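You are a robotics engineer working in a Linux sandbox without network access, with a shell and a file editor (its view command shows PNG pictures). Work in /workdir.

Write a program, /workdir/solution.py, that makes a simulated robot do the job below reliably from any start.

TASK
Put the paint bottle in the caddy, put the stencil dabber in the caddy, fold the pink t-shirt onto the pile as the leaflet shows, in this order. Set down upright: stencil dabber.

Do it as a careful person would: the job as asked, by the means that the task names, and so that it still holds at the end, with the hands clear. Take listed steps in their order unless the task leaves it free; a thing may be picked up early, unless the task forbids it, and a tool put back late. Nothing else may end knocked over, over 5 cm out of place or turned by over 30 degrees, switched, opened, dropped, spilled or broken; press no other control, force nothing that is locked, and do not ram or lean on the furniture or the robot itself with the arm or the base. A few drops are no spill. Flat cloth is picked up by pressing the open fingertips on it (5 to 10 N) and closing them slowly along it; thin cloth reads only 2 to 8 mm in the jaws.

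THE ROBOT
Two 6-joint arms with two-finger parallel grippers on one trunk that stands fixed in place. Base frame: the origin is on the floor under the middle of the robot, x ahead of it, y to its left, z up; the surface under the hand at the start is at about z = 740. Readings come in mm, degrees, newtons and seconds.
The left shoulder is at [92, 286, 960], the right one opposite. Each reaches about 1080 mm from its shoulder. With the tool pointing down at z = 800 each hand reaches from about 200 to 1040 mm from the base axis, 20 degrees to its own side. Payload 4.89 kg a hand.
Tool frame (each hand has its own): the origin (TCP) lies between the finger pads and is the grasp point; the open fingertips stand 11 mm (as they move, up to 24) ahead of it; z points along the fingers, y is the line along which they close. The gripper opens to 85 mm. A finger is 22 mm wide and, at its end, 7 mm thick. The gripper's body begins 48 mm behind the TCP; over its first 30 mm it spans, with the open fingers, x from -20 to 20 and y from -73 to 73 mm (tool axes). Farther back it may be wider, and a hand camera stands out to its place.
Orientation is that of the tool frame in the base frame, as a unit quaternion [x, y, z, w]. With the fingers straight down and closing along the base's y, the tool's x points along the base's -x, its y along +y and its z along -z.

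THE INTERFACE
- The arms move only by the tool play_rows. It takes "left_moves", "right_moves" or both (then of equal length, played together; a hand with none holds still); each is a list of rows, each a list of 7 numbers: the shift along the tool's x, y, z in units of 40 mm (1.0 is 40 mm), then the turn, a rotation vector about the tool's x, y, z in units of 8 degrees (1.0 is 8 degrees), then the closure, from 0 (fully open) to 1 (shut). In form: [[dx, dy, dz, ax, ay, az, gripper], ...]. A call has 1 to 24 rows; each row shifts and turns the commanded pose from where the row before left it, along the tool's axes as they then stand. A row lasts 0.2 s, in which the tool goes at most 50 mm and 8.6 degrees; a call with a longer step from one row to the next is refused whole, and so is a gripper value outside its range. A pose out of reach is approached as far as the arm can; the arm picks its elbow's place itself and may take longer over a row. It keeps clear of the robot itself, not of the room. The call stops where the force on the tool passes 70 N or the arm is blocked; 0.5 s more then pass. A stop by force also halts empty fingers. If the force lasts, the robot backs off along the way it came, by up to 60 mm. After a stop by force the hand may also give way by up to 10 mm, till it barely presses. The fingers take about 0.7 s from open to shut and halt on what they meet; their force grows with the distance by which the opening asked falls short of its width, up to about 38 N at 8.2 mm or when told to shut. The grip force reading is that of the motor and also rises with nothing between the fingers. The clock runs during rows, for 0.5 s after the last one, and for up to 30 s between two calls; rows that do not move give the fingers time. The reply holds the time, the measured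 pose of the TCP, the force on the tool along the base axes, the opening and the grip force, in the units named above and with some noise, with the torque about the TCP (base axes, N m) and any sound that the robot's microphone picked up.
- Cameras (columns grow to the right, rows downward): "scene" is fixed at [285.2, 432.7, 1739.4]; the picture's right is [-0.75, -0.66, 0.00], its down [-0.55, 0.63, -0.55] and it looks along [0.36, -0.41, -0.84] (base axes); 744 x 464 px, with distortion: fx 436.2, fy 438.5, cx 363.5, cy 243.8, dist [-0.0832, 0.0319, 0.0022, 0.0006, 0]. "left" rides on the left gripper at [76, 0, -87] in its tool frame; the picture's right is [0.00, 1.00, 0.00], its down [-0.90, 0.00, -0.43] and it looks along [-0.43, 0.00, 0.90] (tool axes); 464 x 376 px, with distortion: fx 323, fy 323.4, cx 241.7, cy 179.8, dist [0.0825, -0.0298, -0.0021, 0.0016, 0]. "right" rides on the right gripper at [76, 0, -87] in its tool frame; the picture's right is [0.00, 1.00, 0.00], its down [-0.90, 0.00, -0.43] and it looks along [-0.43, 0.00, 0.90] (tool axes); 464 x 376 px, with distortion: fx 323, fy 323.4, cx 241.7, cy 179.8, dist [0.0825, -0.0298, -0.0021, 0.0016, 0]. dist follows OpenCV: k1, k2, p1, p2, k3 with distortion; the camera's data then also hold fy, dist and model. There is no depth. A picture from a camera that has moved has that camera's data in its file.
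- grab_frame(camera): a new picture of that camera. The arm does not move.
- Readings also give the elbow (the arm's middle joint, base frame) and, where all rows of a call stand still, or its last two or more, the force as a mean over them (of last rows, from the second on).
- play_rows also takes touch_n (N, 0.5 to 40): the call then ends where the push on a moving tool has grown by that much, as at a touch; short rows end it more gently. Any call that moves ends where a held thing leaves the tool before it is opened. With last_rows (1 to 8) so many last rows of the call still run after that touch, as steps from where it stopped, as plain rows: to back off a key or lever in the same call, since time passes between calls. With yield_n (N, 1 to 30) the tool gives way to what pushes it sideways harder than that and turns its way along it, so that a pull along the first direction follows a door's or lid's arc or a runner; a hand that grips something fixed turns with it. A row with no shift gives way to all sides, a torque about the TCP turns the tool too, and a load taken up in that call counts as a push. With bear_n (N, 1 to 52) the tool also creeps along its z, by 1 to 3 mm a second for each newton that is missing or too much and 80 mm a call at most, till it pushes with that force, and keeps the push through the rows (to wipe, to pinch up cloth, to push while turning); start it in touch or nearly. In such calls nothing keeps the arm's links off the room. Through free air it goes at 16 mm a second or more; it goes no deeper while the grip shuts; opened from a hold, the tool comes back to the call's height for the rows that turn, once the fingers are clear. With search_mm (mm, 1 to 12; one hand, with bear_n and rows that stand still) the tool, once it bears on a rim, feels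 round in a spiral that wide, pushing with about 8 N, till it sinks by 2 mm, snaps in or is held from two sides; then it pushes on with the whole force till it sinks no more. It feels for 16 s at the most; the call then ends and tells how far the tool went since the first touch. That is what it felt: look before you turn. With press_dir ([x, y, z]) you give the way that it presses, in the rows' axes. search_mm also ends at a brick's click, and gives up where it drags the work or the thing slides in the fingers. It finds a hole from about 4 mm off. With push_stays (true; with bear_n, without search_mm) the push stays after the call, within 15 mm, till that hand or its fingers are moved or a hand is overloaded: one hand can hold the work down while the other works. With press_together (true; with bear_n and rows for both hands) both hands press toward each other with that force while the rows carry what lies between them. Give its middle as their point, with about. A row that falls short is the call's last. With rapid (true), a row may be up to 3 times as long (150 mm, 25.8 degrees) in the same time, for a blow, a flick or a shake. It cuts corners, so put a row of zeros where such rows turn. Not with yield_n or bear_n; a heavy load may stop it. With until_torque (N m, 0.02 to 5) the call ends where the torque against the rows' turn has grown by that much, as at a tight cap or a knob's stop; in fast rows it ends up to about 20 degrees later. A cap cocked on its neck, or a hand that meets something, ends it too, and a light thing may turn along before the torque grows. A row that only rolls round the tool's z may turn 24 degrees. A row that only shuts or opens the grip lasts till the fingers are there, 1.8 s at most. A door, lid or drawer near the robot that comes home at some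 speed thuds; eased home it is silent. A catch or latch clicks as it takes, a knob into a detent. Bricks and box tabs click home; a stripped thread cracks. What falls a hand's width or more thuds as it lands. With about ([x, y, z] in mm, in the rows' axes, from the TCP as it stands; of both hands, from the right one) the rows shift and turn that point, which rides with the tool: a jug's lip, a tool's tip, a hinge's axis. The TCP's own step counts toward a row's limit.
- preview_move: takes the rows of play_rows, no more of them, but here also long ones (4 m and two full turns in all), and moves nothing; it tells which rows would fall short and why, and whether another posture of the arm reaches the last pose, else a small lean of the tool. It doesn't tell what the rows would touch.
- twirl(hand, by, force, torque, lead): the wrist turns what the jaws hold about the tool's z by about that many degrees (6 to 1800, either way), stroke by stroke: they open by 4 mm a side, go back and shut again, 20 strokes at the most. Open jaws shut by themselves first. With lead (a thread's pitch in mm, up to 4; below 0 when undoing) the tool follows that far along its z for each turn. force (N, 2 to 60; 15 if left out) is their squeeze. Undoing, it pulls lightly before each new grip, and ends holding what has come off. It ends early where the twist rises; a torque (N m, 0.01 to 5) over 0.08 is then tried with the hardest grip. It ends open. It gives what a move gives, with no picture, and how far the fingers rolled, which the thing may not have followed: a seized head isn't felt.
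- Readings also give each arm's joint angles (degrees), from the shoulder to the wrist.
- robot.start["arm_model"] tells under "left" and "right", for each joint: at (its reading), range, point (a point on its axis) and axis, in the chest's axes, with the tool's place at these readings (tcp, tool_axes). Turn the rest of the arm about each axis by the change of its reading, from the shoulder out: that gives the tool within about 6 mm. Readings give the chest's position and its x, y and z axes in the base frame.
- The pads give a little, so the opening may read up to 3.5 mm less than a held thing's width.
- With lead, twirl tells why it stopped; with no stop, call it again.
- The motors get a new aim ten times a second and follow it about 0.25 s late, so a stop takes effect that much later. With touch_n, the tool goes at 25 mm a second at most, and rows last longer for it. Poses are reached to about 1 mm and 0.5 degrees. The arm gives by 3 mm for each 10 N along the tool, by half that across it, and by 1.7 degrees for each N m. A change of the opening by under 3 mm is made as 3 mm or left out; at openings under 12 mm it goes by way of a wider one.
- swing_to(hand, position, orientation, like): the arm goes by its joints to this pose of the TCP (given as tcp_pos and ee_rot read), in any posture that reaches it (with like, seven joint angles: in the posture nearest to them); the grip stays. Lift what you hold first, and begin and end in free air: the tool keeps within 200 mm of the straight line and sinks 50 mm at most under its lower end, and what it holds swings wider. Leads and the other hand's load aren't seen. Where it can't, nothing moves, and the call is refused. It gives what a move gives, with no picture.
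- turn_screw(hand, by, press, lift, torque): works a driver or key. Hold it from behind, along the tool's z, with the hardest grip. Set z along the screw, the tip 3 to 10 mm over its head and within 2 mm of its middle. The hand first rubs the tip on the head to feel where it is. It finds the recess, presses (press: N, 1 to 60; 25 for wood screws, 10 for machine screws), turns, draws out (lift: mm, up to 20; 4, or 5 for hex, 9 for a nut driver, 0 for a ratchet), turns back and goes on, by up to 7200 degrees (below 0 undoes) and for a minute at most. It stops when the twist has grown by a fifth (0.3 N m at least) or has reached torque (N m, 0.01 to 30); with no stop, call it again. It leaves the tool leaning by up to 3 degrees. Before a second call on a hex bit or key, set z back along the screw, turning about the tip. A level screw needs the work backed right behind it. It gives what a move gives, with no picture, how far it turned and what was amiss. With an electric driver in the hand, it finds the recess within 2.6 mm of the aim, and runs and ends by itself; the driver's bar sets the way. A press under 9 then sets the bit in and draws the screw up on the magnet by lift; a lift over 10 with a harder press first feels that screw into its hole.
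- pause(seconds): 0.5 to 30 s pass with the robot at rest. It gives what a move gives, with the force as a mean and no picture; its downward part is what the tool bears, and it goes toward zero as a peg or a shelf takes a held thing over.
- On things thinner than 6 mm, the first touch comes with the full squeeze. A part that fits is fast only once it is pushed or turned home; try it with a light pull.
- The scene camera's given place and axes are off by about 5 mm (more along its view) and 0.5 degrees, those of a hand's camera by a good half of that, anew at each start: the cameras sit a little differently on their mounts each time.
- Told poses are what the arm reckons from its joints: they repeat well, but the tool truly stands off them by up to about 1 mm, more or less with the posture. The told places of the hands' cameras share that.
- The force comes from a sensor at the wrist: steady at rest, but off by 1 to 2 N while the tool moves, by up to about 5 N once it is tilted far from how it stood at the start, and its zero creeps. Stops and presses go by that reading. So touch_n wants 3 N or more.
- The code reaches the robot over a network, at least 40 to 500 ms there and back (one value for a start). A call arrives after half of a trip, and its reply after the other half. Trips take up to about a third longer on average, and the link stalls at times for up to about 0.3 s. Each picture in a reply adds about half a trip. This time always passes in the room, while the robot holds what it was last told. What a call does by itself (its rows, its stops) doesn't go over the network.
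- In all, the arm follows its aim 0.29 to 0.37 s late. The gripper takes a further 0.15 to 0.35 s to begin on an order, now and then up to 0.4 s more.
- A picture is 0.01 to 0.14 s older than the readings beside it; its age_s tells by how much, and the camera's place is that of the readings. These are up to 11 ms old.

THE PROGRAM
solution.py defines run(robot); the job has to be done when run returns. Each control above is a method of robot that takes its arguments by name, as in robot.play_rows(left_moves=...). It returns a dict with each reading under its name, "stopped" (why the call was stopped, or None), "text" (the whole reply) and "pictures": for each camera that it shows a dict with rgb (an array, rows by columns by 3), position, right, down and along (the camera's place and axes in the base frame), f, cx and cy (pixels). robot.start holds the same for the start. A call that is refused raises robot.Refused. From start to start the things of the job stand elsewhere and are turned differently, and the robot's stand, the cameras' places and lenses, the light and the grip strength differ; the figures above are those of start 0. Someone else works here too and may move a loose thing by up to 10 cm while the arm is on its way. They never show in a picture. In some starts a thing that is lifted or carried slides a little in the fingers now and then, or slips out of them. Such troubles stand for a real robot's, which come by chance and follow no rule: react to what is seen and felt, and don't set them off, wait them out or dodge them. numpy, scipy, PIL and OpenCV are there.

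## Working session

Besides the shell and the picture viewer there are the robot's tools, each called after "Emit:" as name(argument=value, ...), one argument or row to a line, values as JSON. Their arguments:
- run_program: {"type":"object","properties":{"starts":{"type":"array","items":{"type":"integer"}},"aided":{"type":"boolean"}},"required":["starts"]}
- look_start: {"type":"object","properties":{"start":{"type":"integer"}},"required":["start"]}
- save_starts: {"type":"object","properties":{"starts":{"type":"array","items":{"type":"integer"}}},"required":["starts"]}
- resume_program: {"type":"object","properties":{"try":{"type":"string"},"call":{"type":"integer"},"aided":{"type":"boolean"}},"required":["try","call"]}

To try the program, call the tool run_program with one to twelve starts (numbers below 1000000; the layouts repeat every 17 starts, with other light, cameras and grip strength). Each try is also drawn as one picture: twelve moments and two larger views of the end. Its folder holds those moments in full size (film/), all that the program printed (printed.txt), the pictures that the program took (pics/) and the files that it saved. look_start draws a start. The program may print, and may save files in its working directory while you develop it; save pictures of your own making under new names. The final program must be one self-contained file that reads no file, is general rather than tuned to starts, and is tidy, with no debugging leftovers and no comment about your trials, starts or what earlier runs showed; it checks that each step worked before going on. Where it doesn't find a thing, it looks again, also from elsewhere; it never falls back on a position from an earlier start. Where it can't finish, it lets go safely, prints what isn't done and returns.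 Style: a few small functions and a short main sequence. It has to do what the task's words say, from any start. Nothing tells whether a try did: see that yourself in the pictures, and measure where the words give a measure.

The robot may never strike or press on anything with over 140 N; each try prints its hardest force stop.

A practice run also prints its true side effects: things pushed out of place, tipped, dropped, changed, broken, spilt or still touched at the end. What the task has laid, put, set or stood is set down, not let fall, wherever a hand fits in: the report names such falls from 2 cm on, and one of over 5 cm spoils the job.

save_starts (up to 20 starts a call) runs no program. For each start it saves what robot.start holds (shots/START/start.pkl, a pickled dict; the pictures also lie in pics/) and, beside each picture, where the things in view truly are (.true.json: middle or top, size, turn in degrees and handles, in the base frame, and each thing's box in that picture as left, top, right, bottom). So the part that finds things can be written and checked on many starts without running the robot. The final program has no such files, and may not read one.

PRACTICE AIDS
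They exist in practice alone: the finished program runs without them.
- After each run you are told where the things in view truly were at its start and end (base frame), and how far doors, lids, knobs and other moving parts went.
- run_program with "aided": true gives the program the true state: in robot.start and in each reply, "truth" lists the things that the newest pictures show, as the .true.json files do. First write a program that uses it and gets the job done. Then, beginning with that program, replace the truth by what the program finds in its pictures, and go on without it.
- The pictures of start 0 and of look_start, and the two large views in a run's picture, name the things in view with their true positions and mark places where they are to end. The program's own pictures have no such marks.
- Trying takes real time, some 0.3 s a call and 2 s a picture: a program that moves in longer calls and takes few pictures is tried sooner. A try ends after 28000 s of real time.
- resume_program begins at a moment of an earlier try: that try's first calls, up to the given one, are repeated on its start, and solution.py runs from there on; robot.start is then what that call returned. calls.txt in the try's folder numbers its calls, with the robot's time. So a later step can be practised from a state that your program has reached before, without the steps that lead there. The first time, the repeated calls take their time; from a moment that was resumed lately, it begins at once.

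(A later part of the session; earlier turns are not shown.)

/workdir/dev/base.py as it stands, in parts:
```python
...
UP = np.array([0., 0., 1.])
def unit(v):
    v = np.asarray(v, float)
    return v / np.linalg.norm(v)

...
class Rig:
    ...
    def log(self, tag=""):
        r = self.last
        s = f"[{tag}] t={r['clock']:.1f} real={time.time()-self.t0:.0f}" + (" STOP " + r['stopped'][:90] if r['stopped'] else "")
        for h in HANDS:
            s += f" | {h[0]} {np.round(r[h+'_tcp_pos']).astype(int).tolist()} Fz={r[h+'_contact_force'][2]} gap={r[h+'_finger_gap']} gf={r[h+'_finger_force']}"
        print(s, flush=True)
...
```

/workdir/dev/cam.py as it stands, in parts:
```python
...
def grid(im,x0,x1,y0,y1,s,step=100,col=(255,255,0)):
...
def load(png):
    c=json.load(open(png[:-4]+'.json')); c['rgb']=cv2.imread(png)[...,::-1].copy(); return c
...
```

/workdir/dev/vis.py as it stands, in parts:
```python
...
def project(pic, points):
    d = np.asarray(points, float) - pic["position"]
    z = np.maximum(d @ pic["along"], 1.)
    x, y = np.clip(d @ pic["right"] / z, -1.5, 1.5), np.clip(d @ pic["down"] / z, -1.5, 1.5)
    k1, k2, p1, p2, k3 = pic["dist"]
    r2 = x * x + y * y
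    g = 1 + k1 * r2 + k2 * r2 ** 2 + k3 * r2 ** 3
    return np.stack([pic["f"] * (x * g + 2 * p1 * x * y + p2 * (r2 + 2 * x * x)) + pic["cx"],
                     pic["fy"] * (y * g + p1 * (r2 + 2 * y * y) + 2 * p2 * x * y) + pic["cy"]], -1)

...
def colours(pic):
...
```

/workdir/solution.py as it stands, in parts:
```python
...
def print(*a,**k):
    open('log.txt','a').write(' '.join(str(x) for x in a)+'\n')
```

Emit:
run_program(
  starts=[0,1,2,3,4,5,6,7,8,9,10,11],
  aided=true,
)

```text
start 0: the program ran to its end; ended at 46 s after 40 calls; force stops 0; side effects: none; picture: runs/011_start0/film.png
truly, at the start (base frame, mm): paint bottle middle [562.0, 117.0, 782.0], turned -47.0 degrees; caddy top [738.0, 243.0, 744.0], turned -56.0 degrees; stencil dabber middle [591.0, 323.0, 768.0], turned 76.0 degrees; pink t-shirt middle [752.0, -125.0, 742.0], its own corners (two of the hem, then the upper outer ends) [[526.0, -298.0, 742.0], [516.0, 35.0, 742.0], [859.0, 130.0, 743.0], [874.0, -374.0, 743.0]], the middle of its top edge [955.0, -119.0, 742.0], 100% lying open; caddy middle [738.0, 243.0, 757.0], turned -56.0 degrees
truly, at the end (base frame, mm): paint bottle middle [764.0, 260.0, 786.0], turned -96.0 degrees; caddy top [738.0, 243.0, 744.0], turned -56.0 degrees; stencil dabber middle [713.0, 226.0, 772.0], turned 139.0 degrees; pink t-shirt middle [752.0, -125.0, 742.0], its own corners (two of the hem, then the upper outer ends) [[526.0, -298.0, 742.0], [516.0, 35.0, 742.0], [859.0, 130.0, 743.0], [874.0, -374.0, 743.0]], the middle of its top edge [955.0, -119.0, 742.0], 100% lying open; caddy middle [738.0, 243.0, 757.0], turned -56.0 degrees

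start 1: the program ran to its end; ended at 45 s after 40 calls; force stops 0; side effects: none; picture: runs/011_start1/film.png
truly, at the start (base frame, mm): paint bottle middle [559.0, 314.0, 782.0], turned -149.0 degrees; caddy top [760.0, 255.0, 744.0], turned -87.0 degrees; stencil dabber middle [444.0, 212.0, 768.0], turned 11.0 degrees; pink t-shirt middle [654.0, -85.0, 742.0], its own corners (two of the hem, then the upper outer ends) [[418.0, -245.0, 742.0], [427.0, 88.0, 742.0], [776.0, 164.0, 743.0], [762.0, -341.0, 743.0]], the middle of its top edge [857.0, -91.0, 742.0], 100% lying open; caddy middle [760.0, 255.0, 757.0], turned -87.0 degrees; folded green t-shirt middle [578.0, -447.0, 771.0], turned -70.0 degrees
truly, at the end (base frame, mm): paint bottle middle [790.0, 256.0, 786.0], turned 173.0 degrees; caddy top [760.0, 255.0, 744.0], turned -87.0 degrees; stencil dabber middle [729.0, 253.0, 772.0], turned 6.0 degrees; pink t-shirt middle [654.0, -85.0, 742.0], its own corners (two of the hem, then the upper outer ends) [[418.0, -245.0, 742.0], [427.0, 88.0, 742.0], [776.0, 164.0, 743.0], [762.0, -341.0, 743.0]], the middle of its top edge [857.0, -91.0, 742.0], 100% lying open; caddy middle [760.0, 255.0, 757.0], turned -87.0 degrees; marker pen middle [1100.0, 440.0, 749.0], turned -95.0 degrees; folded green t-shirt middle [578.0, -447.0, 771.0], turned -70.0 degrees

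start 2: the program ran to its end; ended at 41 s after 40 calls; force stops 0; side effects: none; picture: runs/011_start2/film.png
truly, at the start (base frame, mm): paint bottle middle [561.0, 17.0, 782.0], turned -84.0 degrees; caddy top [627.0, 177.0, 744.0], turned 94.0 degrees; stencil dabber middle [796.0, 16.0, 768.0], turned -172.0 degrees; pink t-shirt middle [775.0, -293.0, 742.0], its own corners (two of the hem, then the upper outer ends) [[551.0, -469.0, 742.0], [537.0, -137.0, 742.0], [879.0, -36.0, 743.0], [901.0, -540.0, 743.0]], the middle of its top edge [978.0, -284.0, 742.0], 100% lying open; caddy middle [627.0, 177.0, 757.0], turned 94.0 degrees
truly, at the end (base frame, mm): paint bottle middle [658.0, 179.0, 786.0], turned -78.0 degrees; caddy top [627.0, 177.0, 744.0], turned 94.0 degrees; stencil dabber middle [596.0, 174.0, 772.0], turned -124.0 degrees; pink t-shirt middle [775.0, -293.0, 742.0], its own corners (two of the hem, then the upper outer ends) [[551.0, -469.0, 742.0], [537.0, -137.0, 742.0], [879.0, -36.0, 743.0], [901.0, -540.0, 743.0]], the middle of its top edge [978.0, -284.0, 742.0], 100% lying open; caddy middle [627.0, 177.0, 757.0], turned 94.0 degrees

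start 3: the program ran to its end; ended at 42 s after 40 calls; force stops 0; side effects: none; picture: runs/011_start3/film.png
truly, at the start (base frame, mm): paint bottle middle [621.0, 167.0, 782.0], turned -135.0 degrees; caddy top [819.0, 219.0, 744.0], turned -90.0 degrees; stencil dabber middle [619.0, 52.0, 768.0], turned 122.0 degrees; pink t-shirt middle [806.0, -191.0, 742.0], its own corners (two of the hem, then the upper outer ends) [[578.0, -362.0, 742.0], [571.0, -29.0, 742.0], [916.0, 64.0, 743.0], [926.0, -441.0, 743.0]], the middle of its top edge [1009.0, -187.0, 742.0], 100% lying open; caddy middle [819.0, 219.0, 757.0], turned -90.0 degrees
truly, at the end (base frame, mm): paint bottle middle [851.0, 219.0, 786.0], turned 136.0 degrees; caddy top [819.0, 219.0, 744.0], turned -90.0 degrees; stencil dabber middle [789.0, 219.0, 772.0], turned 82.0 degrees; pink t-shirt middle [806.0, -191.0, 742.0], its own corners (two of the hem, then the upper outer ends) [[578.0, -362.0, 742.0], [571.0, -29.0, 742.0], [916.0, 64.0, 743.0], [926.0, -441.0, 743.0]], the middle of its top edge [1009.0, -187.0, 742.0], 100% lying open; caddy middle [819.0, 219.0, 757.0], turned -90.0 degrees

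start 4: the program ran to its end; ended at 55 s after 40 calls; force stops 0; side effects: none; picture: runs/011_start4/film.png
truly, at the start (base frame, mm): paint bottle middle [767.0, 329.0, 782.0], turned -85.0 degrees; caddy top [941.0, 263.0, 744.0], turned -100.0 degrees; stencil dabber middle [645.0, 145.0, 768.0], turned 91.0 degrees; pink t-shirt middle [810.0, -83.0, 742.0], its own corners (two of the hem, then the upper outer ends) [[573.0, -242.0, 742.0], [585.0, 91.0, 742.0], [934.0, 165.0, 743.0], [916.0, -340.0, 743.0]], the middle of its top edge [1013.0, -90.0, 742.0], 100% lying open; caddy middle [941.0, 263.0, 757.0], turned -100.0 degrees
truly, at the end (base frame, mm): paint bottle middle [969.0, 258.0, 786.0], turned -148.0 degrees; stencil dabber middle [910.0, 268.0, 772.0], turned 59.0 degrees; pink t-shirt middle [810.0, -83.0, 742.0], its own corners (two of the hem, then the upper outer ends) [[573.0, -242.0, 742.0], [585.0, 91.0, 742.0], [934.0, 165.0, 743.0], [916.0, -340.0, 743.0]], the middle of its top edge [1013.0, -90.0, 742.0], 100% lying open; caddy middle [941.0, 263.0, 757.0], turned -100.0 degrees; marker pen middle [1250.0, 440.0, 749.0], turned -95.0 degrees

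start 5: the program ran to its end; ended at 61 s after 40 calls; force stops 0; side effects: none; picture: runs/011_start5/film.png
truly, at the start (base frame, mm): paint bottle middle [565.0, 165.0, 782.0], turned -171.0 degrees; caddy top [704.0, 136.0, 744.0], turned 44.0 degrees; stencil dabber middle [630.0, -24.0, 768.0], turned -109.0 degrees; pink t-shirt middle [776.0, -230.0, 742.0], its own corners (two of the hem, then the upper outer ends) [[544.0, -397.0, 742.0], [545.0, -64.0, 742.0], [891.0, 22.0, 743.0], [891.0, -483.0, 743.0]], the middle of its top edge [979.0, -230.0, 742.0], 100% lying open; caddy middle [704.0, 136.0, 757.0], turned 44.0 degrees; folded green t-shirt middle [760.0, -617.0, 771.0], turned -69.0 degrees
truly, at the end (base frame, mm): paint bottle middle [726.0, 114.0, 786.0], turned -146.0 degrees; caddy top [704.0, 136.0, 744.0], turned 44.0 degrees; stencil dabber middle [683.0, 158.0, 772.0], turned 140.0 degrees; pink t-shirt middle [776.0, -230.0, 742.0], its own corners (two of the hem, then the upper outer ends) [[544.0, -397.0, 742.0], [545.0, -64.0, 742.0], [891.0, 22.0, 743.0], [891.0, -483.0, 743.0]], the middle of its top edge [979.0, -230.0, 742.0], 100% lying open; caddy middle [704.0, 136.0, 757.0], turned 44.0 degrees; folded green t-shirt middle [760.0, -617.0, 771.0], turned -69.0 degrees

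start 6: the program ran to its end; ended at 54 s after 40 calls; force stops 0; side effects: none; picture: runs/011_start6/film.png
truly, at the start (base frame, mm): paint bottle middle [443.0, 307.0, 782.0], turned 64.0 degrees; caddy top [613.0, 185.0, 744.0], turned -20.0 degrees; stencil dabber middle [474.0, 200.0, 768.0], turned 9.0 degrees; pink t-shirt middle [704.0, -145.0, 742.0], its own corners (two of the hem, then the upper outer ends) [[475.0, -314.0, 742.0], [471.0, 19.0, 742.0], [816.0, 109.0, 743.0], [822.0, -396.0, 743.0]], the middle of its top edge [907.0, -143.0, 742.0], 100% lying open; caddy middle [613.0, 185.0, 757.0], turned -20.0 degrees
truly, at the end (base frame, mm): paint bottle middle [623.0, 215.0, 786.0], turned -152.0 degrees; caddy top [613.0, 185.0, 744.0], turned -20.0 degrees; stencil dabber middle [602.0, 157.0, 772.0], turned 85.0 degrees; pink t-shirt middle [704.0, -145.0, 742.0], its own corners (two of the hem, then the upper outer ends) [[475.0, -314.0, 742.0], [471.0, 19.0, 742.0], [816.0, 109.0, 743.0], [822.0, -396.0, 743.0]], the middle of its top edge [907.0, -143.0, 742.0], 100% lying open; caddy middle [613.0, 185.0, 757.0], turned -20.0 degrees

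start 7: the program ran to its end; ended at 45 s after 40 calls; force stops 0; side effects: none; picture: runs/011_start7/film.png
truly, at the start (base frame, mm): paint bottle middle [570.0, 210.0, 782.0], turned -40.0 degrees; caddy top [840.0, 239.0, 744.0], turned -105.0 degrees; stencil dabber middle [679.0, 189.0, 768.0], turned -140.0 degrees; pink t-shirt middle [754.0, -140.0, 742.0], its own corners (two of the hem, then the upper outer ends) [[530.0, -316.0, 742.0], [516.0, 17.0, 742.0], [856.0, 116.0, 744.0], [879.0, -387.0, 743.0]], the middle of its top edge [957.0, -131.0, 742.0], 100% lying open; caddy middle [840.0, 239.0, 757.0], turned -105.0 degrees
truly, at the end (base frame, mm): paint bottle middle [871.0, 231.0, 786.0], turned -44.0 degrees; caddy top [840.0, 239.0, 744.0], turned -105.0 degrees; stencil dabber middle [811.0, 247.0, 772.0], turned -171.0 degrees; pink t-shirt middle [754.0, -140.0, 742.0], its own corners (two of the hem, then the upper outer ends) [[530.0, -316.0, 742.0], [516.0, 17.0, 742.0], [856.0, 116.0, 744.0], [879.0, -387.0, 743.0]], the middle of its top edge [957.0, -131.0, 742.0], 100% lying open; caddy middle [840.0, 239.0, 757.0], turned -105.0 degrees; marker pen middle [1200.0, 390.0, 749.0], turned -95.0 degrees

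start 8: the program ran to its end; ended at 44 s after 40 calls; force stops 0; side effects: none; picture: runs/011_start8/film.png
truly, at the start (base frame, mm): paint bottle middle [735.0, 200.0, 782.0], turned -16.0 degrees; caddy top [854.0, 248.0, 744.0], turned -109.0 degrees; stencil dabber middle [746.0, 131.0, 768.0], turned 115.0 degrees; pink t-shirt middle [850.0, -121.0, 742.0], its own corners (two of the hem, then the upper outer ends) [[608.0, -271.0, 742.0], [630.0, 61.0, 742.0], [982.0, 123.0, 743.0], [947.0, -380.0, 743.0]], the middle of its top edge [1052.0, -134.0, 742.0], 100% lying open; caddy middle [854.0, 248.0, 757.0], turned -109.0 degrees
truly, at the end (base frame, mm): paint bottle middle [883.0, 237.0, 786.0], turned 45.0 degrees; caddy top [854.0, 248.0, 744.0], turned -109.0 degrees; stencil dabber middle [825.0, 258.0, 772.0], turned 49.0 degrees; pink t-shirt middle [850.0, -121.0, 742.0], its own corners (two of the hem, then the upper outer ends) [[608.0, -271.0, 742.0], [630.0, 61.0, 742.0], [982.0, 123.0, 743.0], [947.0, -380.0, 743.0]], the middle of its top edge [1052.0, -134.0, 742.0], 100% lying open; caddy middle [854.0, 248.0, 757.0], turned -109.0 degrees

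start 9: the program ran to its end; ended at 53 s after 40 calls; force stops 0; side effects: none; picture: runs/011_start9/film.png
truly, at the start (base frame, mm): paint bottle middle [610.0, 96.0, 782.0], turned -133.0 degrees; caddy top [734.0, 216.0, 744.0], turned -60.0 degrees; stencil dabber middle [546.0, 195.0, 768.0], turned -60.0 degrees; pink t-shirt middle [637.0, -120.0, 742.0], its own corners (two of the hem, then the upper outer ends) [[408.0, -290.0, 742.0], [403.0, 43.0, 742.0], [748.0, 134.0, 742.0], [755.0, -371.0, 743.0]], the middle of its top edge [840.0, -117.0, 742.0], 100% lying open; caddy middle [734.0, 216.0, 757.0], turned -60.0 degrees
truly, at the end (base frame, mm): paint bottle middle [762.0, 231.0, 786.0], turned -46.0 degrees; caddy top [734.0, 216.0, 744.0], turned -60.0 degrees; stencil dabber middle [706.0, 200.0, 772.0], turned -36.0 degrees; pink t-shirt middle [637.0, -120.0, 742.0], its own corners (two of the hem, then the upper outer ends) [[408.0, -290.0, 742.0], [403.0, 43.0, 742.0], [748.0, 134.0, 742.0], [755.0, -371.0, 743.0]], the middle of its top edge [840.0, -117.0, 742.0], 100% lying open; caddy middle [734.0, 216.0, 757.0], turned -60.0 degrees; marker pen middle [1100.0, 390.0, 749.0], turned -95.0 degrees

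start 10: the program ran to its end; ended at 50 s after 40 calls; force stops 0; side effects: none; picture: runs/011_start10/film.png
truly, at the start (base frame, mm): paint bottle middle [563.0, 127.0, 782.0], turned 119.0 degrees; caddy top [783.0, 219.0, 744.0], turned -65.0 degrees; stencil dabber middle [622.0, 68.0, 768.0], turned -89.0 degrees; pink t-shirt middle [776.0, -130.0, 742.0], its own corners (two of the hem, then the upper outer ends) [[544.0, -297.0, 742.0], [545.0, 36.0, 742.0], [891.0, 122.0, 743.0], [891.0, -383.0, 743.0]], the middle of its top edge [979.0, -130.0, 742.0], 100% lying open; caddy middle [783.0, 219.0, 757.0], turned -65.0 degrees
truly, at the end (base frame, mm): paint bottle middle [811.0, 231.0, 786.0], turned -171.0 degrees; caddy top [783.0, 219.0, 744.0], turned -65.0 degrees; stencil dabber middle [755.0, 206.0, 772.0], turned -108.0 degrees; pink t-shirt middle [776.0, -130.0, 742.0], its own corners (two of the hem, then the upper outer ends) [[544.0, -297.0, 742.0], [545.0, 36.0, 742.0], [891.0, 122.0, 743.0], [891.0, -383.0, 743.0]], the middle of its top edge [979.0, -130.0, 742.0], 100% lying open; caddy middle [783.0, 219.0, 757.0], turned -65.0 degrees

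start 11: the program ran to its end; ended at 47 s after 40 calls; force stops 0; side effects: none; picture: runs/011_start11/film.png
truly, at the start (base frame, mm): paint bottle middle [556.0, 208.0, 782.0], turned -26.0 degrees; caddy top [812.0, 269.0, 744.0], turned 0.0 degrees; stencil dabber middle [709.0, 233.0, 768.0], turned 176.0 degrees; pink t-shirt middle [798.0, -126.0, 742.0], its own corners (two of the hem, then the upper outer ends) [[565.0, -291.0, 742.0], [568.0, 42.0, 742.0], [915.0, 125.0, 743.0], [911.0, -380.0, 743.0]], the middle of its top edge [1001.0, -128.0, 742.0], 100% lying open; caddy middle [812.0, 269.0, 757.0], turned 0.0 degrees
truly, at the end (base frame, mm): paint bottle middle [811.0, 237.0, 786.0], turned -125.0 degrees; caddy top [812.0, 269.0, 744.0], turned 0.0 degrees; stencil dabber middle [812.0, 298.0, 772.0], turned 67.0 degrees; pink t-shirt middle [798.0, -126.0, 742.0], its own corners (two of the hem, then the upper outer ends) [[565.0, -291.0, 742.0], [568.0, 42.0, 742.0], [915.0, 125.0, 743.0], [911.0, -380.0, 743.0]], the middle of its top edge [1001.0, -128.0, 742.0], 100% lying open; caddy middle [812.0, 269.0, 757.0], turned 0.0 degrees; marker pen middle [1200.0, 390.0, 749.0], turned -95.0 degrees
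```

```bash
cd /workdir
for s in 0 4 5; do grep -v "^{" runs/011_start$s/log.txt | sed 's/| r .*//' | cut -c1-170; done; grep -h "STOP\|changed" runs/011_*/log.txt | grep -v "changed \(lift\|over\|free\)" | sed 's/| r .*//' | cut -c1-200 | sort | uniq -c | sort -rn | head -8
python3 - <<'EOF'
import pickle,numpy as np,cv2
ims=[]
for s in (0,2,5,9):
    st=pickle.load(open(f'/workdir/runs/011_start{s}/store.pkl','rb'))
    ims.append(np.hstack([st[i]['rgb'] for i in (0,2,7,10)]))
cv2.imwrite('/tmp/m.png',np.vstack(ims)[...,::-1])
print([p['tag'] for p in st])
EOF
```

```text
[grip] t=12.6 real=11 | l [562, 117, 790] Fz=0.2 gap=34.9 gf=38.2 
[lift] t=14.3 real=14 | l [562, 117, 850] Fz=-1.2 gap=34.9 gf=37.9 
  changed lift paint bottle [562.0, 117.0, 782.0] [562.0, 117.0, 842.0] 0
[over] t=17.1 real=18 | l [764, 260, 850] Fz=-1.0 gap=34.9 gf=37.8 
  changed over paint bottle [562.0, 117.0, 842.0] [764.0, 260.0, 842.0] 0
[in] t=18.6 real=21 | l [764, 260, 810] Fz=0.0 gap=34.9 gf=37.4 
[down] t=20.4 real=23 STOP stopped in row 6 (left hand): the force on the tool changed by as much as was asked; the c | l [764, 260, 794] Fz=1.1 gap=34.9 gf=37.9 
[free] t=23.6 real=25 | l [764, 261, 870] Fz=-0.8 gap=51.5 gf=0.0 
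  changed free paint bottle [764.0, 260.0, 842.0] [764.0, 260.0, 786.0] 0
[grip] t=33.1 real=36 | l [591, 324, 786] Fz=0.5 gap=25.6 gf=38.0 
[lift] t=34.6 real=38 | l [591, 323, 846] Fz=-0.2 gap=25.6 gf=38.0 
  changed lift stencil dabber [591.0, 323.0, 768.0] [591.0, 322.0, 827.0] 0
[over] t=37.4 real=42 | l [712, 225, 846] Fz=-0.3 gap=25.6 gf=37.9 
  changed over stencil dabber [591.0, 322.0, 827.0] [712.0, 225.0, 828.0] 0
[in] t=38.9 real=45 | l [713, 226, 806] Fz=0.0 gap=25.6 gf=37.8 
[down] t=40.7 real=47 STOP stopped in row 6 (left hand): the force on the tool changed by as much as was asked; the c | l [712, 226, 790] Fz=1.1 gap=25.6 gf=37.6 
[free] t=43.5 real=50 | l [712, 226, 870] Fz=-0.7 gap=41.6 gf=0.0 
  changed free stencil dabber [712.0, 225.0, 828.0] [713.0, 226.0, 772.0] 0
[grip] t=13.8 real=11 | l [767, 329, 790] Fz=0.5 gap=34.8 gf=36.6 
[lift] t=15.8 real=13 | l [767, 330, 850] Fz=-0.6 gap=34.8 gf=37.0 
  changed lift paint bottle [767.0, 329.0, 782.0] [768.0, 329.0, 841.0] 0
[over] t=19.3 real=16 | l [963, 261, 851] Fz=-0.7 gap=34.8 gf=36.5 
  changed over paint bottle [768.0, 329.0, 841.0] [964.0, 260.0, 842.0] 1
[in] t=20.9 real=19 | l [964, 260, 850] Fz=-0.4 gap=34.8 gf=36.7 
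[down] t=24.6 real=21 STOP stopped in row 14 (left hand): the force on the tool changed by as much as was asked; the  | l [969, 258, 794] Fz=1.1 gap=34.8 gf=36.7 
[free] t=27.3 real=23 | l [968, 258, 813] Fz=0.0 gap=50.4 gf=0.1 
  changed free paint bottle [964.0, 260.0, 842.0] [969.0, 258.0, 786.0] 0
[grip] t=39.6 real=32 | l [645, 146, 786] Fz=1.5 gap=25.6 gf=36.6 
[lift] t=41.6 real=34 | l [645, 145, 846] Fz=0.2 gap=25.6 gf=36.7 
  changed lift stencil dabber [645.0, 145.0, 768.0] [645.0, 145.0, 827.0] 0
[over] t=45.0 real=38 | l [910, 267, 847] Fz=0.5 gap=25.6 gf=36.5 
  changed over stencil dabber [645.0, 145.0, 827.0] [910.0, 267.0, 828.0] 0
[in] t=47.1 real=40 | l [911, 269, 806] Fz=0.0 gap=25.6 gf=37.0 
[down] t=49.2 real=42 STOP stopped in row 6 (left hand): the force on the tool changed by as much as was asked; the c | l [910, 268, 790] Fz=0.8 gap=25.6 gf=36.7 
[free] t=52.1 real=44 | l [911, 268, 870] Fz=0.0 gap=41.6 gf=0.0 
  changed free stencil dabber [910.0, 267.0, 828.0] [910.0, 268.0, 772.0] 0
[grip] t=15.4 real=12 | l [564, 165, 790] Fz=1.0 gap=34.6 gf=35.6 
[lift] t=17.7 real=15 | l [565, 166, 850] Fz=-1.3 gap=34.6 gf=35.9 
  changed lift paint bottle [565.0, 165.0, 782.0] [565.0, 166.0, 842.0] 0
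[over] t=20.5 real=19 | l [725, 112, 850] Fz=-0.8 gap=34.6 gf=35.6 
  changed over paint bottle [565.0, 166.0, 842.0] [725.0, 112.0, 841.0] 0
[in] t=22.8 real=22 | l [726, 114, 810] Fz=0.0 gap=34.6 gf=35.7 
[down] t=24.9 real=24 STOP stopped in row 6 (left hand): the force on the tool changed by as much as was asked; the c | l [726, 114, 795] Fz=1.6 gap=34.6 gf=36.2 
[free] t=28.0 real=26 | l [726, 113, 870] Fz=0.4 gap=50.5 gf=0.0 
  changed free paint bottle [725.0, 112.0, 841.0] [726.0, 114.0, 786.0] 0
[grip] t=41.9 real=41 | l [630, -24, 786] Fz=0.7 gap=25.1 gf=35.5 
[lift] t=44.1 real=44 | l [630, -23, 846] Fz=0.1 gap=25.1 gf=35.4 
  changed lift stencil dabber [630.0, -24.0, 768.0] [630.0, -23.0, 828.0] 0
[over] t=49.0 real=49 | l [684, 158, 846] Fz=-0.4 gap=25.1 gf=35.8 
  changed over stencil dabber [630.0, -23.0, 828.0] [684.0, 157.0, 828.0] 0
[in] t=51.4 real=53 | l [682, 158, 805] Fz=0.5 gap=25.1 gf=35.7 
[down] t=53.5 real=55 STOP stopped in row 6 (left hand): the force on the tool changed by as much as was asked; the c | l [682, 158, 790] Fz=1.7 gap=25.1 gf=35.7 
[free] t=56.5 real=57 | l [682, 158, 870] Fz=-0.2 gap=41.4 gf=0.1 
  changed free stencil dabber [684.0, 157.0, 828.0] [683.0, 158.0, 772.0] 0
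      1 [down] t=53.5 real=55 STOP stopped in row 6 (left hand): the force on the tool changed by as much as was asked; the c | l [682, 158, 790] Fz=1.7 gap=25.1 gf=35.7 
      1 [down] t=49.2 real=42 STOP stopped in row 6 (left hand): the force on the tool changed by as much as was asked; the c | l [910, 268, 790] Fz=0.8 gap=25.6 gf=36.7 
      1 [down] t=47.3 real=41 STOP stopped in row 6 (left hand): the force on the tool changed by as much as was asked; the c | l [603, 156, 790] Fz=0.8 gap=25.5 gf=36.6 
      1 [down] t=47.0 real=42 STOP stopped in row 6 (left hand): the force on the tool changed by as much as was asked; the c | l [707, 200, 791] Fz=2.1 gap=25.2 gf=27.0 
      1 [down] t=44.3 real=37 STOP stopped in row 6 (left hand): the force on the tool changed by as much as was asked; the c | l [754, 206, 790] Fz=0.3 gap=25.2 gf=36.7 
      1 [down] t=40.7 real=47 STOP stopped in row 6 (left hand): the force on the tool changed by as much as was asked; the c | l [712, 226, 790] Fz=1.1 gap=25.6 gf=37.6 
      1 [down] t=40.7 real=45 STOP stopped in row 6 (left hand): the force on the tool changed by as much as was asked; the c | l [730, 254, 790] Fz=1.9 gap=25.6 gf=23.7 
      1 [down] t=40.5 real=36 STOP stopped in row 6 (left hand): the force on the tool changed by as much as was asked; the c | l [812, 300, 790] Fz=2.0 gap=25.4 gf=41.6 
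['survey', 'survey', 'hover230', 'hover125', 'around', 'grip', 'lift', 'over', 'free', 'check', 'hover230', 'hover125', 'around', 'grip', 'lift', 'over', 'free', 'check']
```

View /tmp/m.png

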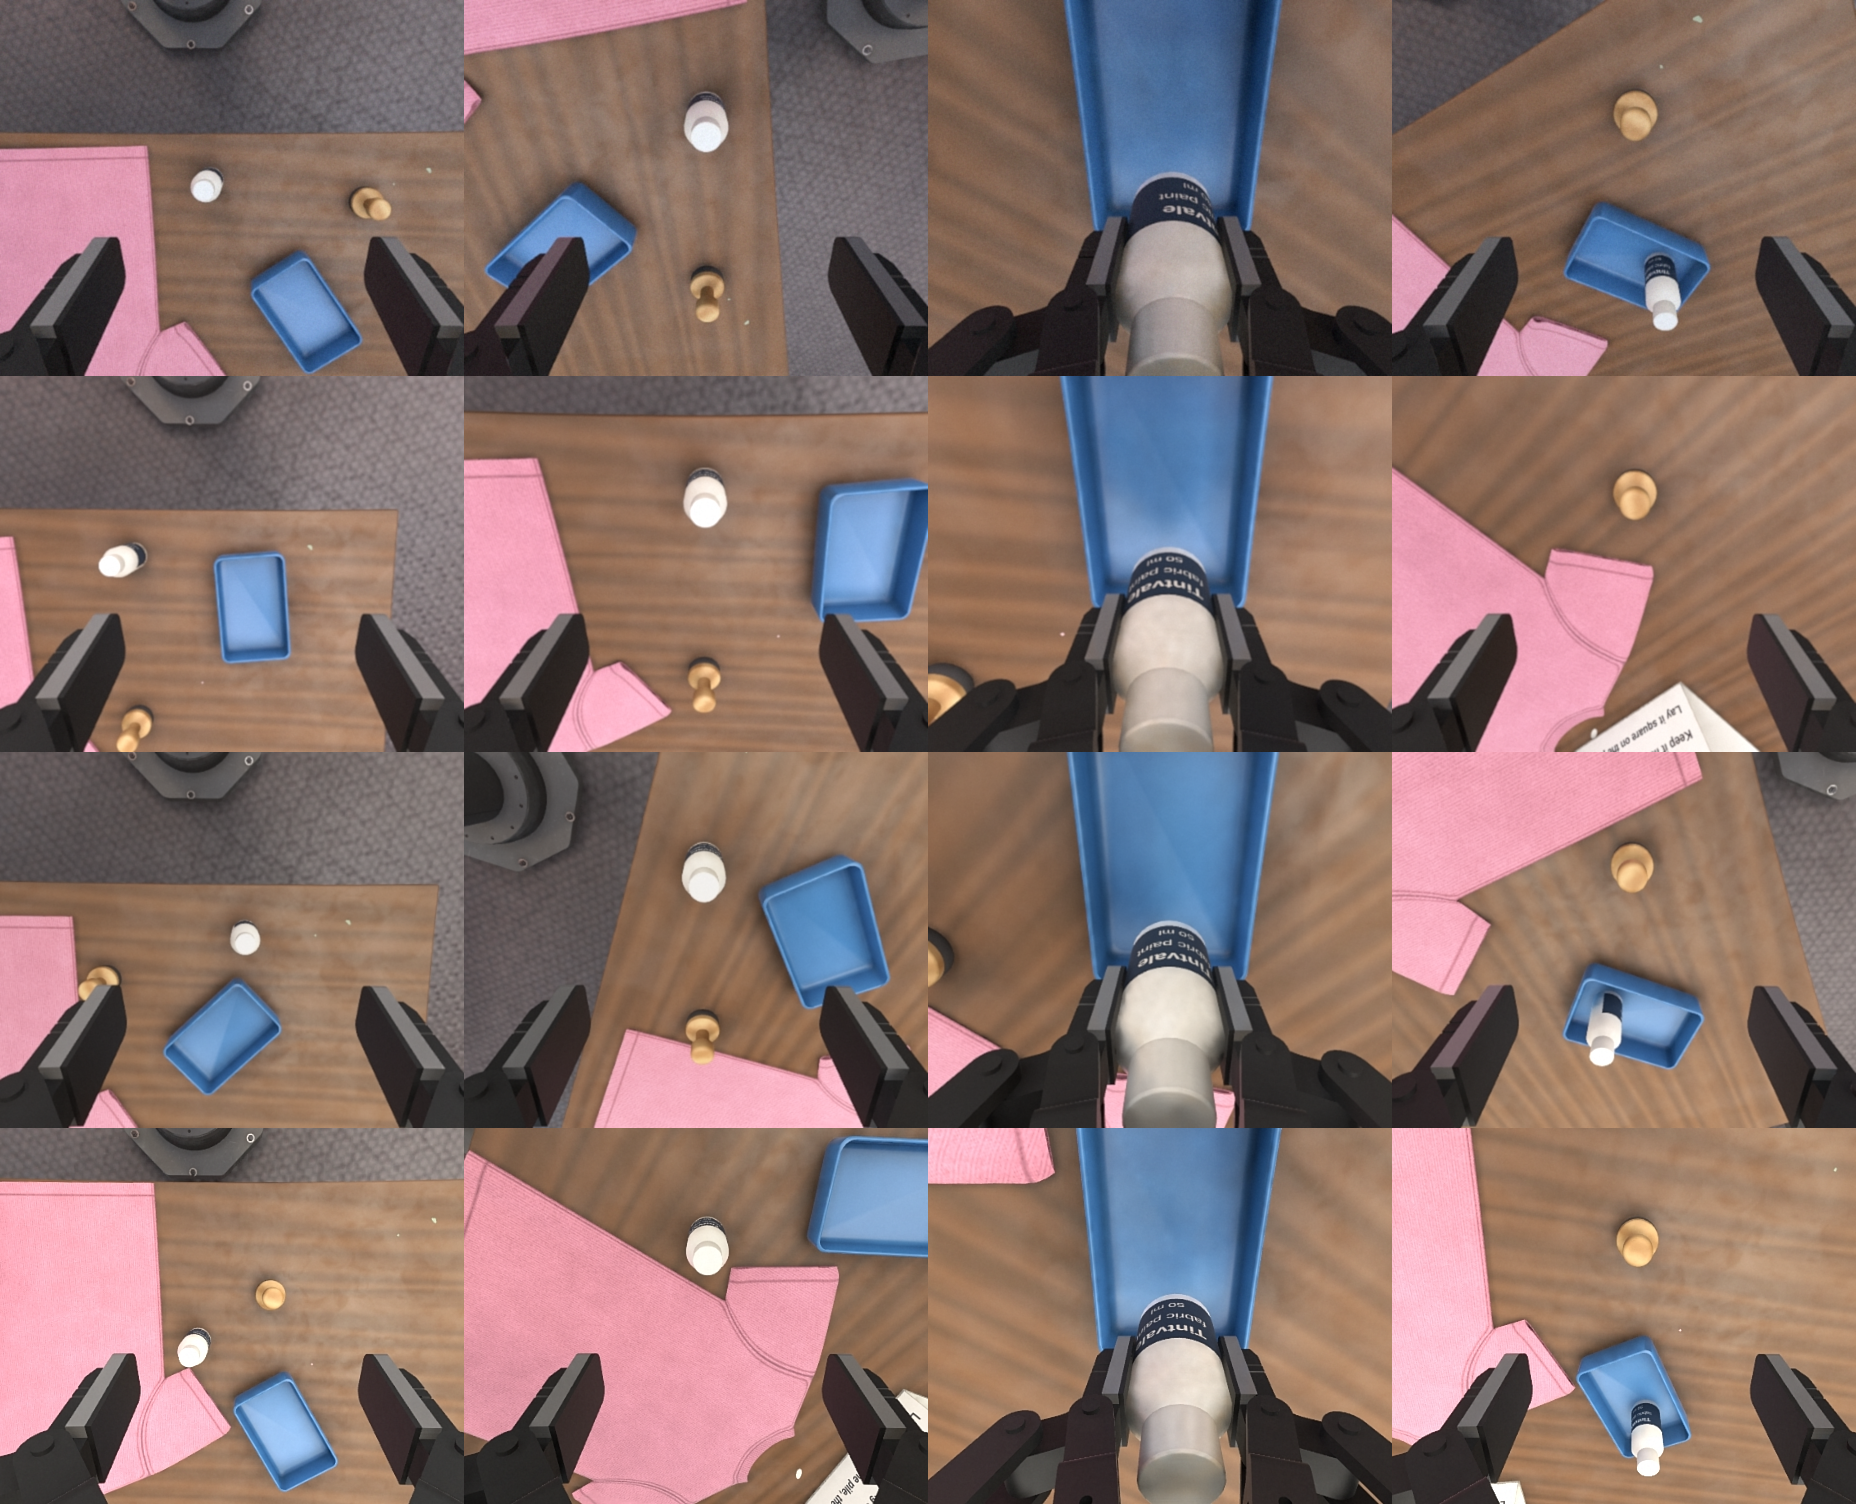

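```bash
cd /workdir/dev; cat > t1.py <<'EOF'
import pickle,numpy as np,cv2
exec(open('base.py').read()); exec(open('vis.py').read())
def T(p,n): return next((t for t in p['truth'] if t['name']==n and 'centre' in t),None)
rows=[]
for name,H in (('paint bottle',84),('stencil dabber',56)):
    cand=[]
    for s in range(12):
        for p in pickle.load(open(f'/workdir/runs/011_start{s}/store.pkl','rb')):
            t=T(p,name)
            if not t or t['centre'][2]>790: continue
            c=np.array(t['centre']); d=c-p['position']; uv=project(p,c)
            if not (40<uv[0]<424 and 40<uv[1]<340) or p['hidden'][int(uv[1])-25:int(uv[1])+25,int(uv[0])-25:int(uv[0])+25].any(): continue
            cand.append((np.hypot(*d[:2])/abs(d[2])/np.linalg.norm(d),s,p,c))
    cand.sort(key=lambda x:-x[0]); ims=[]
    for _,s,p,c in cand[:4]:
        d=c-p['position']; side=unit([-d[1],d[0],0]); foot=c-[0,0,H/2]
        A,Z=np.meshgrid(np.arange(-35,35,.2),np.arange(100,-20,-.2))
        P=foot+A[...,None]*side+Z[...,None]*UP
        uv=project(p,P).astype(np.float32); im=cv2.remap(p['rgb'],uv[...,0],uv[...,1],cv2.INTER_CUBIC)
        for z in range(0,100,10): cv2.line(im,(0,(100-z)*5),(25,(100-z)*5),(0,255,0),1)
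        for a in range(-30,31,10): cv2.line(im,((a+35)*5,0),((a+35)*5,20),(0,255,0),1)
        cv2.putText(im,f"{np.degrees(np.arctan2(np.hypot(*d[:2]),-d[2])):.0f}",(40,40),0,.7,(255,255,0))
        ims.append(im)
    rows.append(np.hstack(ims))
cv2.imwrite('/tmp/m.png',np.vstack(rows)[...,::-1])
EOF
python3 t1.py
```

```text
(no output)
```

View /tmp/m.png

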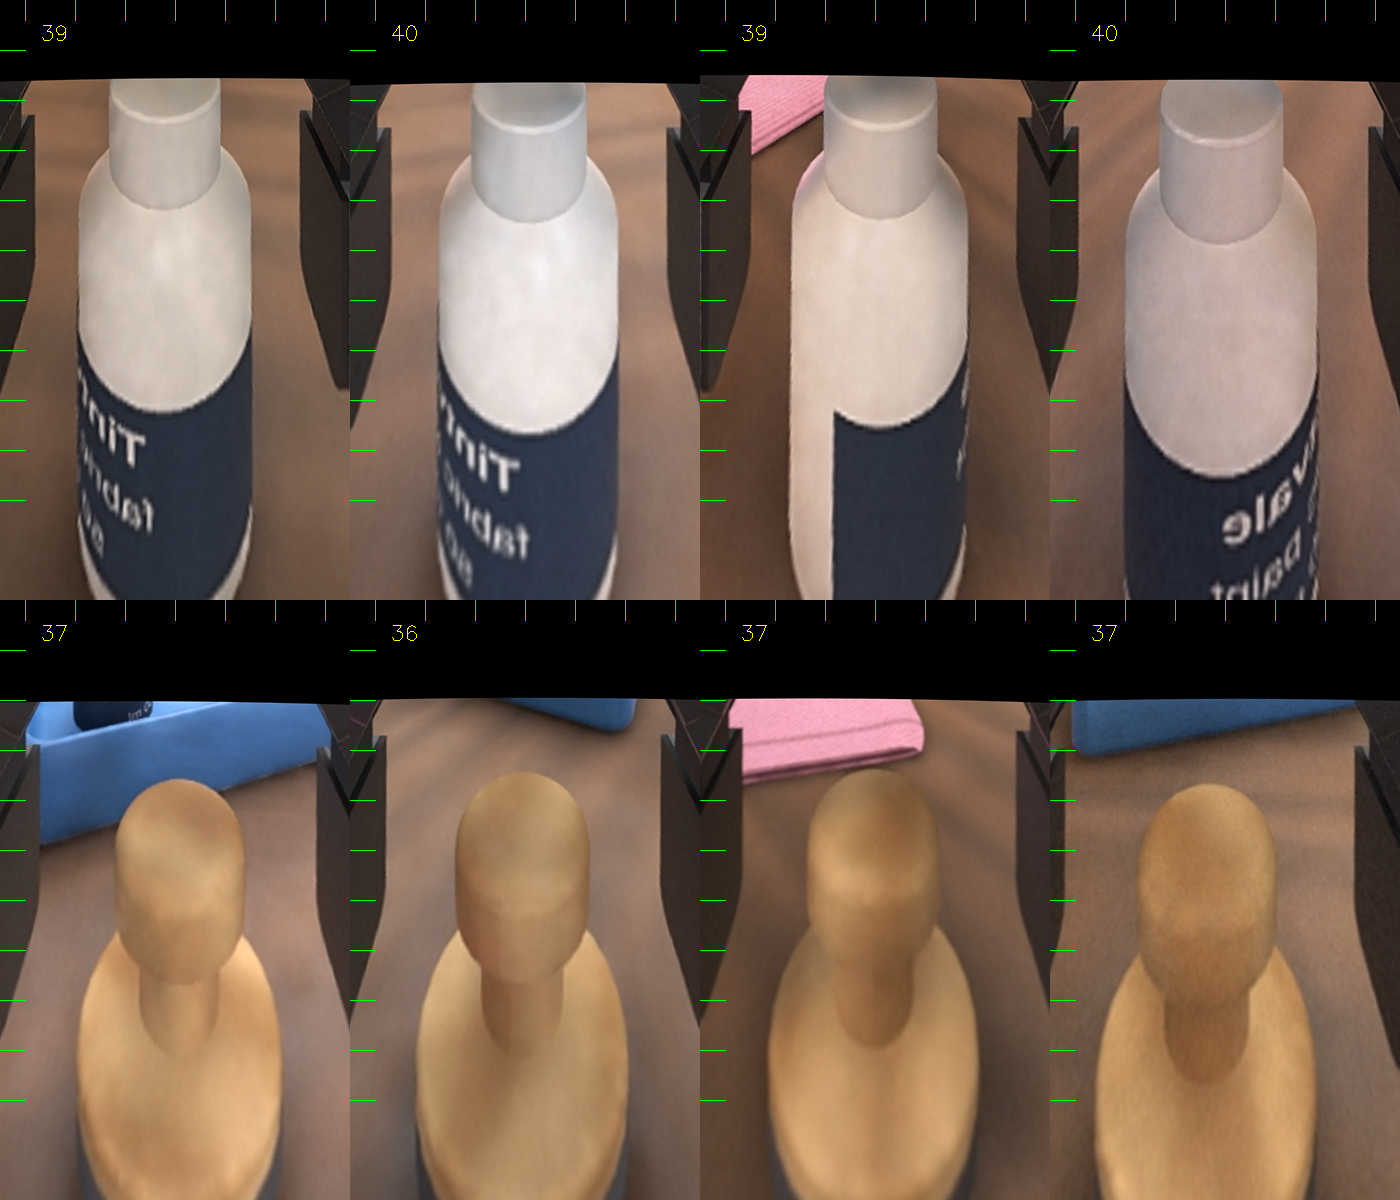

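```bash
cd /workdir/dev
cat > t2.py <<'EOF'
import pickle,numpy as np,cv2
import matplotlib; matplotlib.use('Agg'); import matplotlib.pyplot as plt
exec(open('base.py').read()); exec(open('vis.py').read())
def T(p,n): return next((t for t in p['truth'] if t['name']==n and 'centre' in t),None)
PROF={'paint bottle':[(43,17.5),(58,17.5),(67,11.5),(84,11.5)],'stencil dabber':[(11,20),(18,20),(19,8),(37,8),(42,13),(51,13),(56,8)]}
def sil(p,prof,foot):
    m=np.zeros(p['rgb'].shape[:2],np.uint8); a=np.linspace(0,6.283,16)
    rings=[project(p,foot+np.c_[r*np.cos(a),r*np.sin(a),np.full(16,z)]) for z,r in prof]
    for A,B in zip(rings,rings[1:]): cv2.fillConvexPoly(m,cv2.convexHull(np.vstack([A,B]).round().astype(np.int32)),1)
    return m
D={'paint bottle':[],'stencil dabber':[],'table':[],'floor':[]}
rng=np.random.default_rng(0)
for s in range(12):
    for p in pickle.load(open(f'/workdir/runs/011_start{s}/store.pkl','rb')):
        if p['tag'] not in('survey','hover230','hover125','check'): continue
        rgb=cv2.GaussianBlur(p['rgb'].astype(np.float32),(0,0),1)+1; L=np.log(rgb)
        c=colours(p); wood=c['wood']&~p['hidden']; ref=np.median(L[wood],0); N=L-ref
        F=np.dstack([N[...,1],N[...,0]-N[...,1],N[...,2]-N[...,1]])
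        ex=np.zeros(wood.shape,np.uint8)
        for n,H in(('paint bottle',84),('stencil dabber',56)):
            t=T(p,n)
            if t:
                m=sil(p,PROF[n],np.array(t['centre'])-[0,0,H/2]); ex|=cv2.dilate(m,np.ones((25,25),np.uint8))
                m=(cv2.erode(m,np.ones((9,9),np.uint8))>0)&~p['hidden']
                if m.sum()>50: D[n].append(F[m][rng.integers(0,m.sum(),60)])
        m=wood&(ex==0); D['table'].append(F[m][rng.integers(0,m.sum(),600)])
        m=(cv2.erode(c['floor'].astype(np.uint8),np.ones((15,15),np.uint8))>0)&~p['hidden']&(ex==0)
        if m.sum()>3000: D['floor'].append(F[m][rng.integers(0,m.sum(),60)])
fig,ax=plt.subplots(1,2,figsize=(15,7))
for n,c in(('table','k'),('floor','g'),('paint bottle','b'),('stencil dabber','r')):
    X=np.vstack(D[n]); ax[0].plot(X[:,0],X[:,2],c+',',alpha=.6); ax[1].plot(X[:,0],X[:,1],c+',',alpha=.6)
for a in ax: a.grid(); a.set_xlim(-.8,1.3)
plt.tight_layout(); plt.savefig('/tmp/m.png',dpi=85)
EOF
python3 t2.py
```

```text
Traceback (most recent call last):
  File "/workdir/dev/t2.py", line 2, in <module>
    import matplotlib; matplotlib.use('Agg'); import matplotlib.pyplot as plt
    ^^^^^^^^^^^^^^^^^
ModuleNotFoundError: No module named 'matplotlib'
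```

View /tmp/m.png

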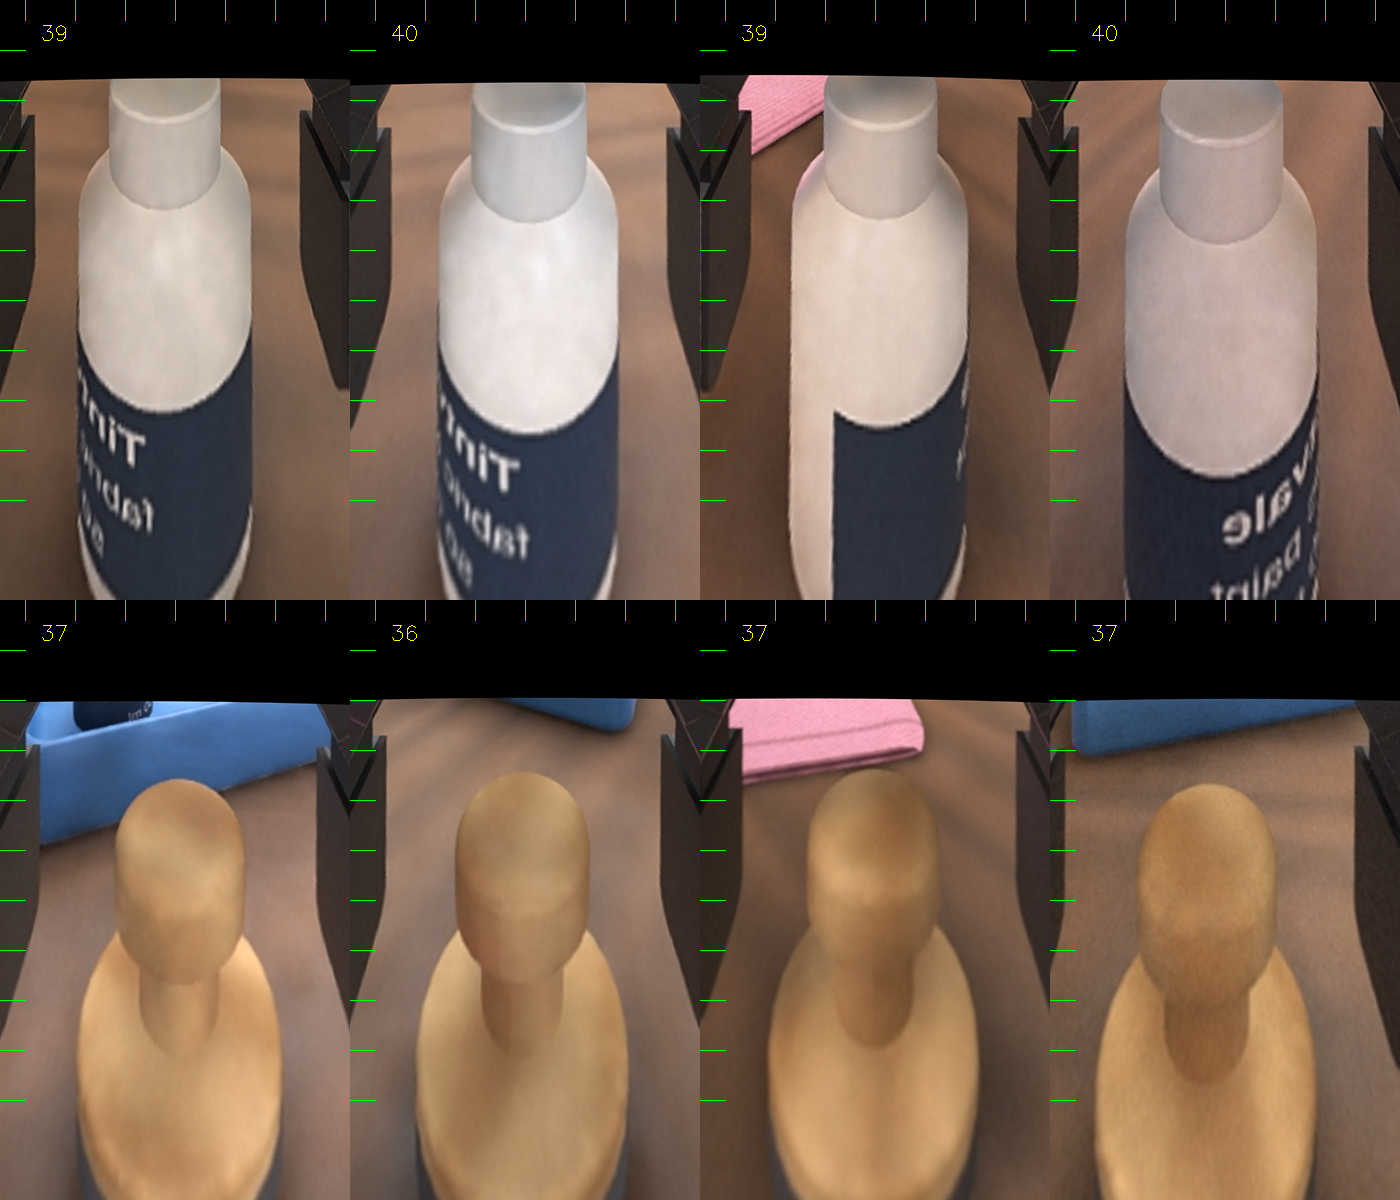

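```bash
cd /workdir/dev; python3 - <<'EOF'
s=open('t2.py').read().replace("import matplotlib; matplotlib.use('Agg'); import matplotlib.pyplot as plt\n","")
s=s[:s.index("fig,ax")]+'''
out=[]
for k in (2,1):
    im=np.full((450,600,3),255,np.uint8)
    f=lambda x,y:(np.clip((x+.8)*280,0,599).astype(int),np.clip((.55-y)*400,0,449).astype(int))
    for v in np.arange(-.8,1.3,.2):
        X,Y=f(np.array(v),np.array(v)); im[:,X]=200; im[Y,:]=200; cv2.putText(im,f"{v:.1f}",(int(X),445),0,.35,0); cv2.putText(im,f"{v:.1f}",(0,int(Y)),0,.35,0)
    for n,c in(('table',(0,0,0)),('floor',(0,160,0)),('paint bottle',(255,0,0)),('stencil dabber',(0,0,255))):
        X=np.vstack(D[n]); x,y=f(X[:,0],X[:,k]); im[y,x]=c
    out.append(im)
cv2.imwrite('/tmp/m.png',np.hstack(out))
'''
open('t2.py','w').write(s)
EOF
python3 t2.py
```

```text
(no output)
```

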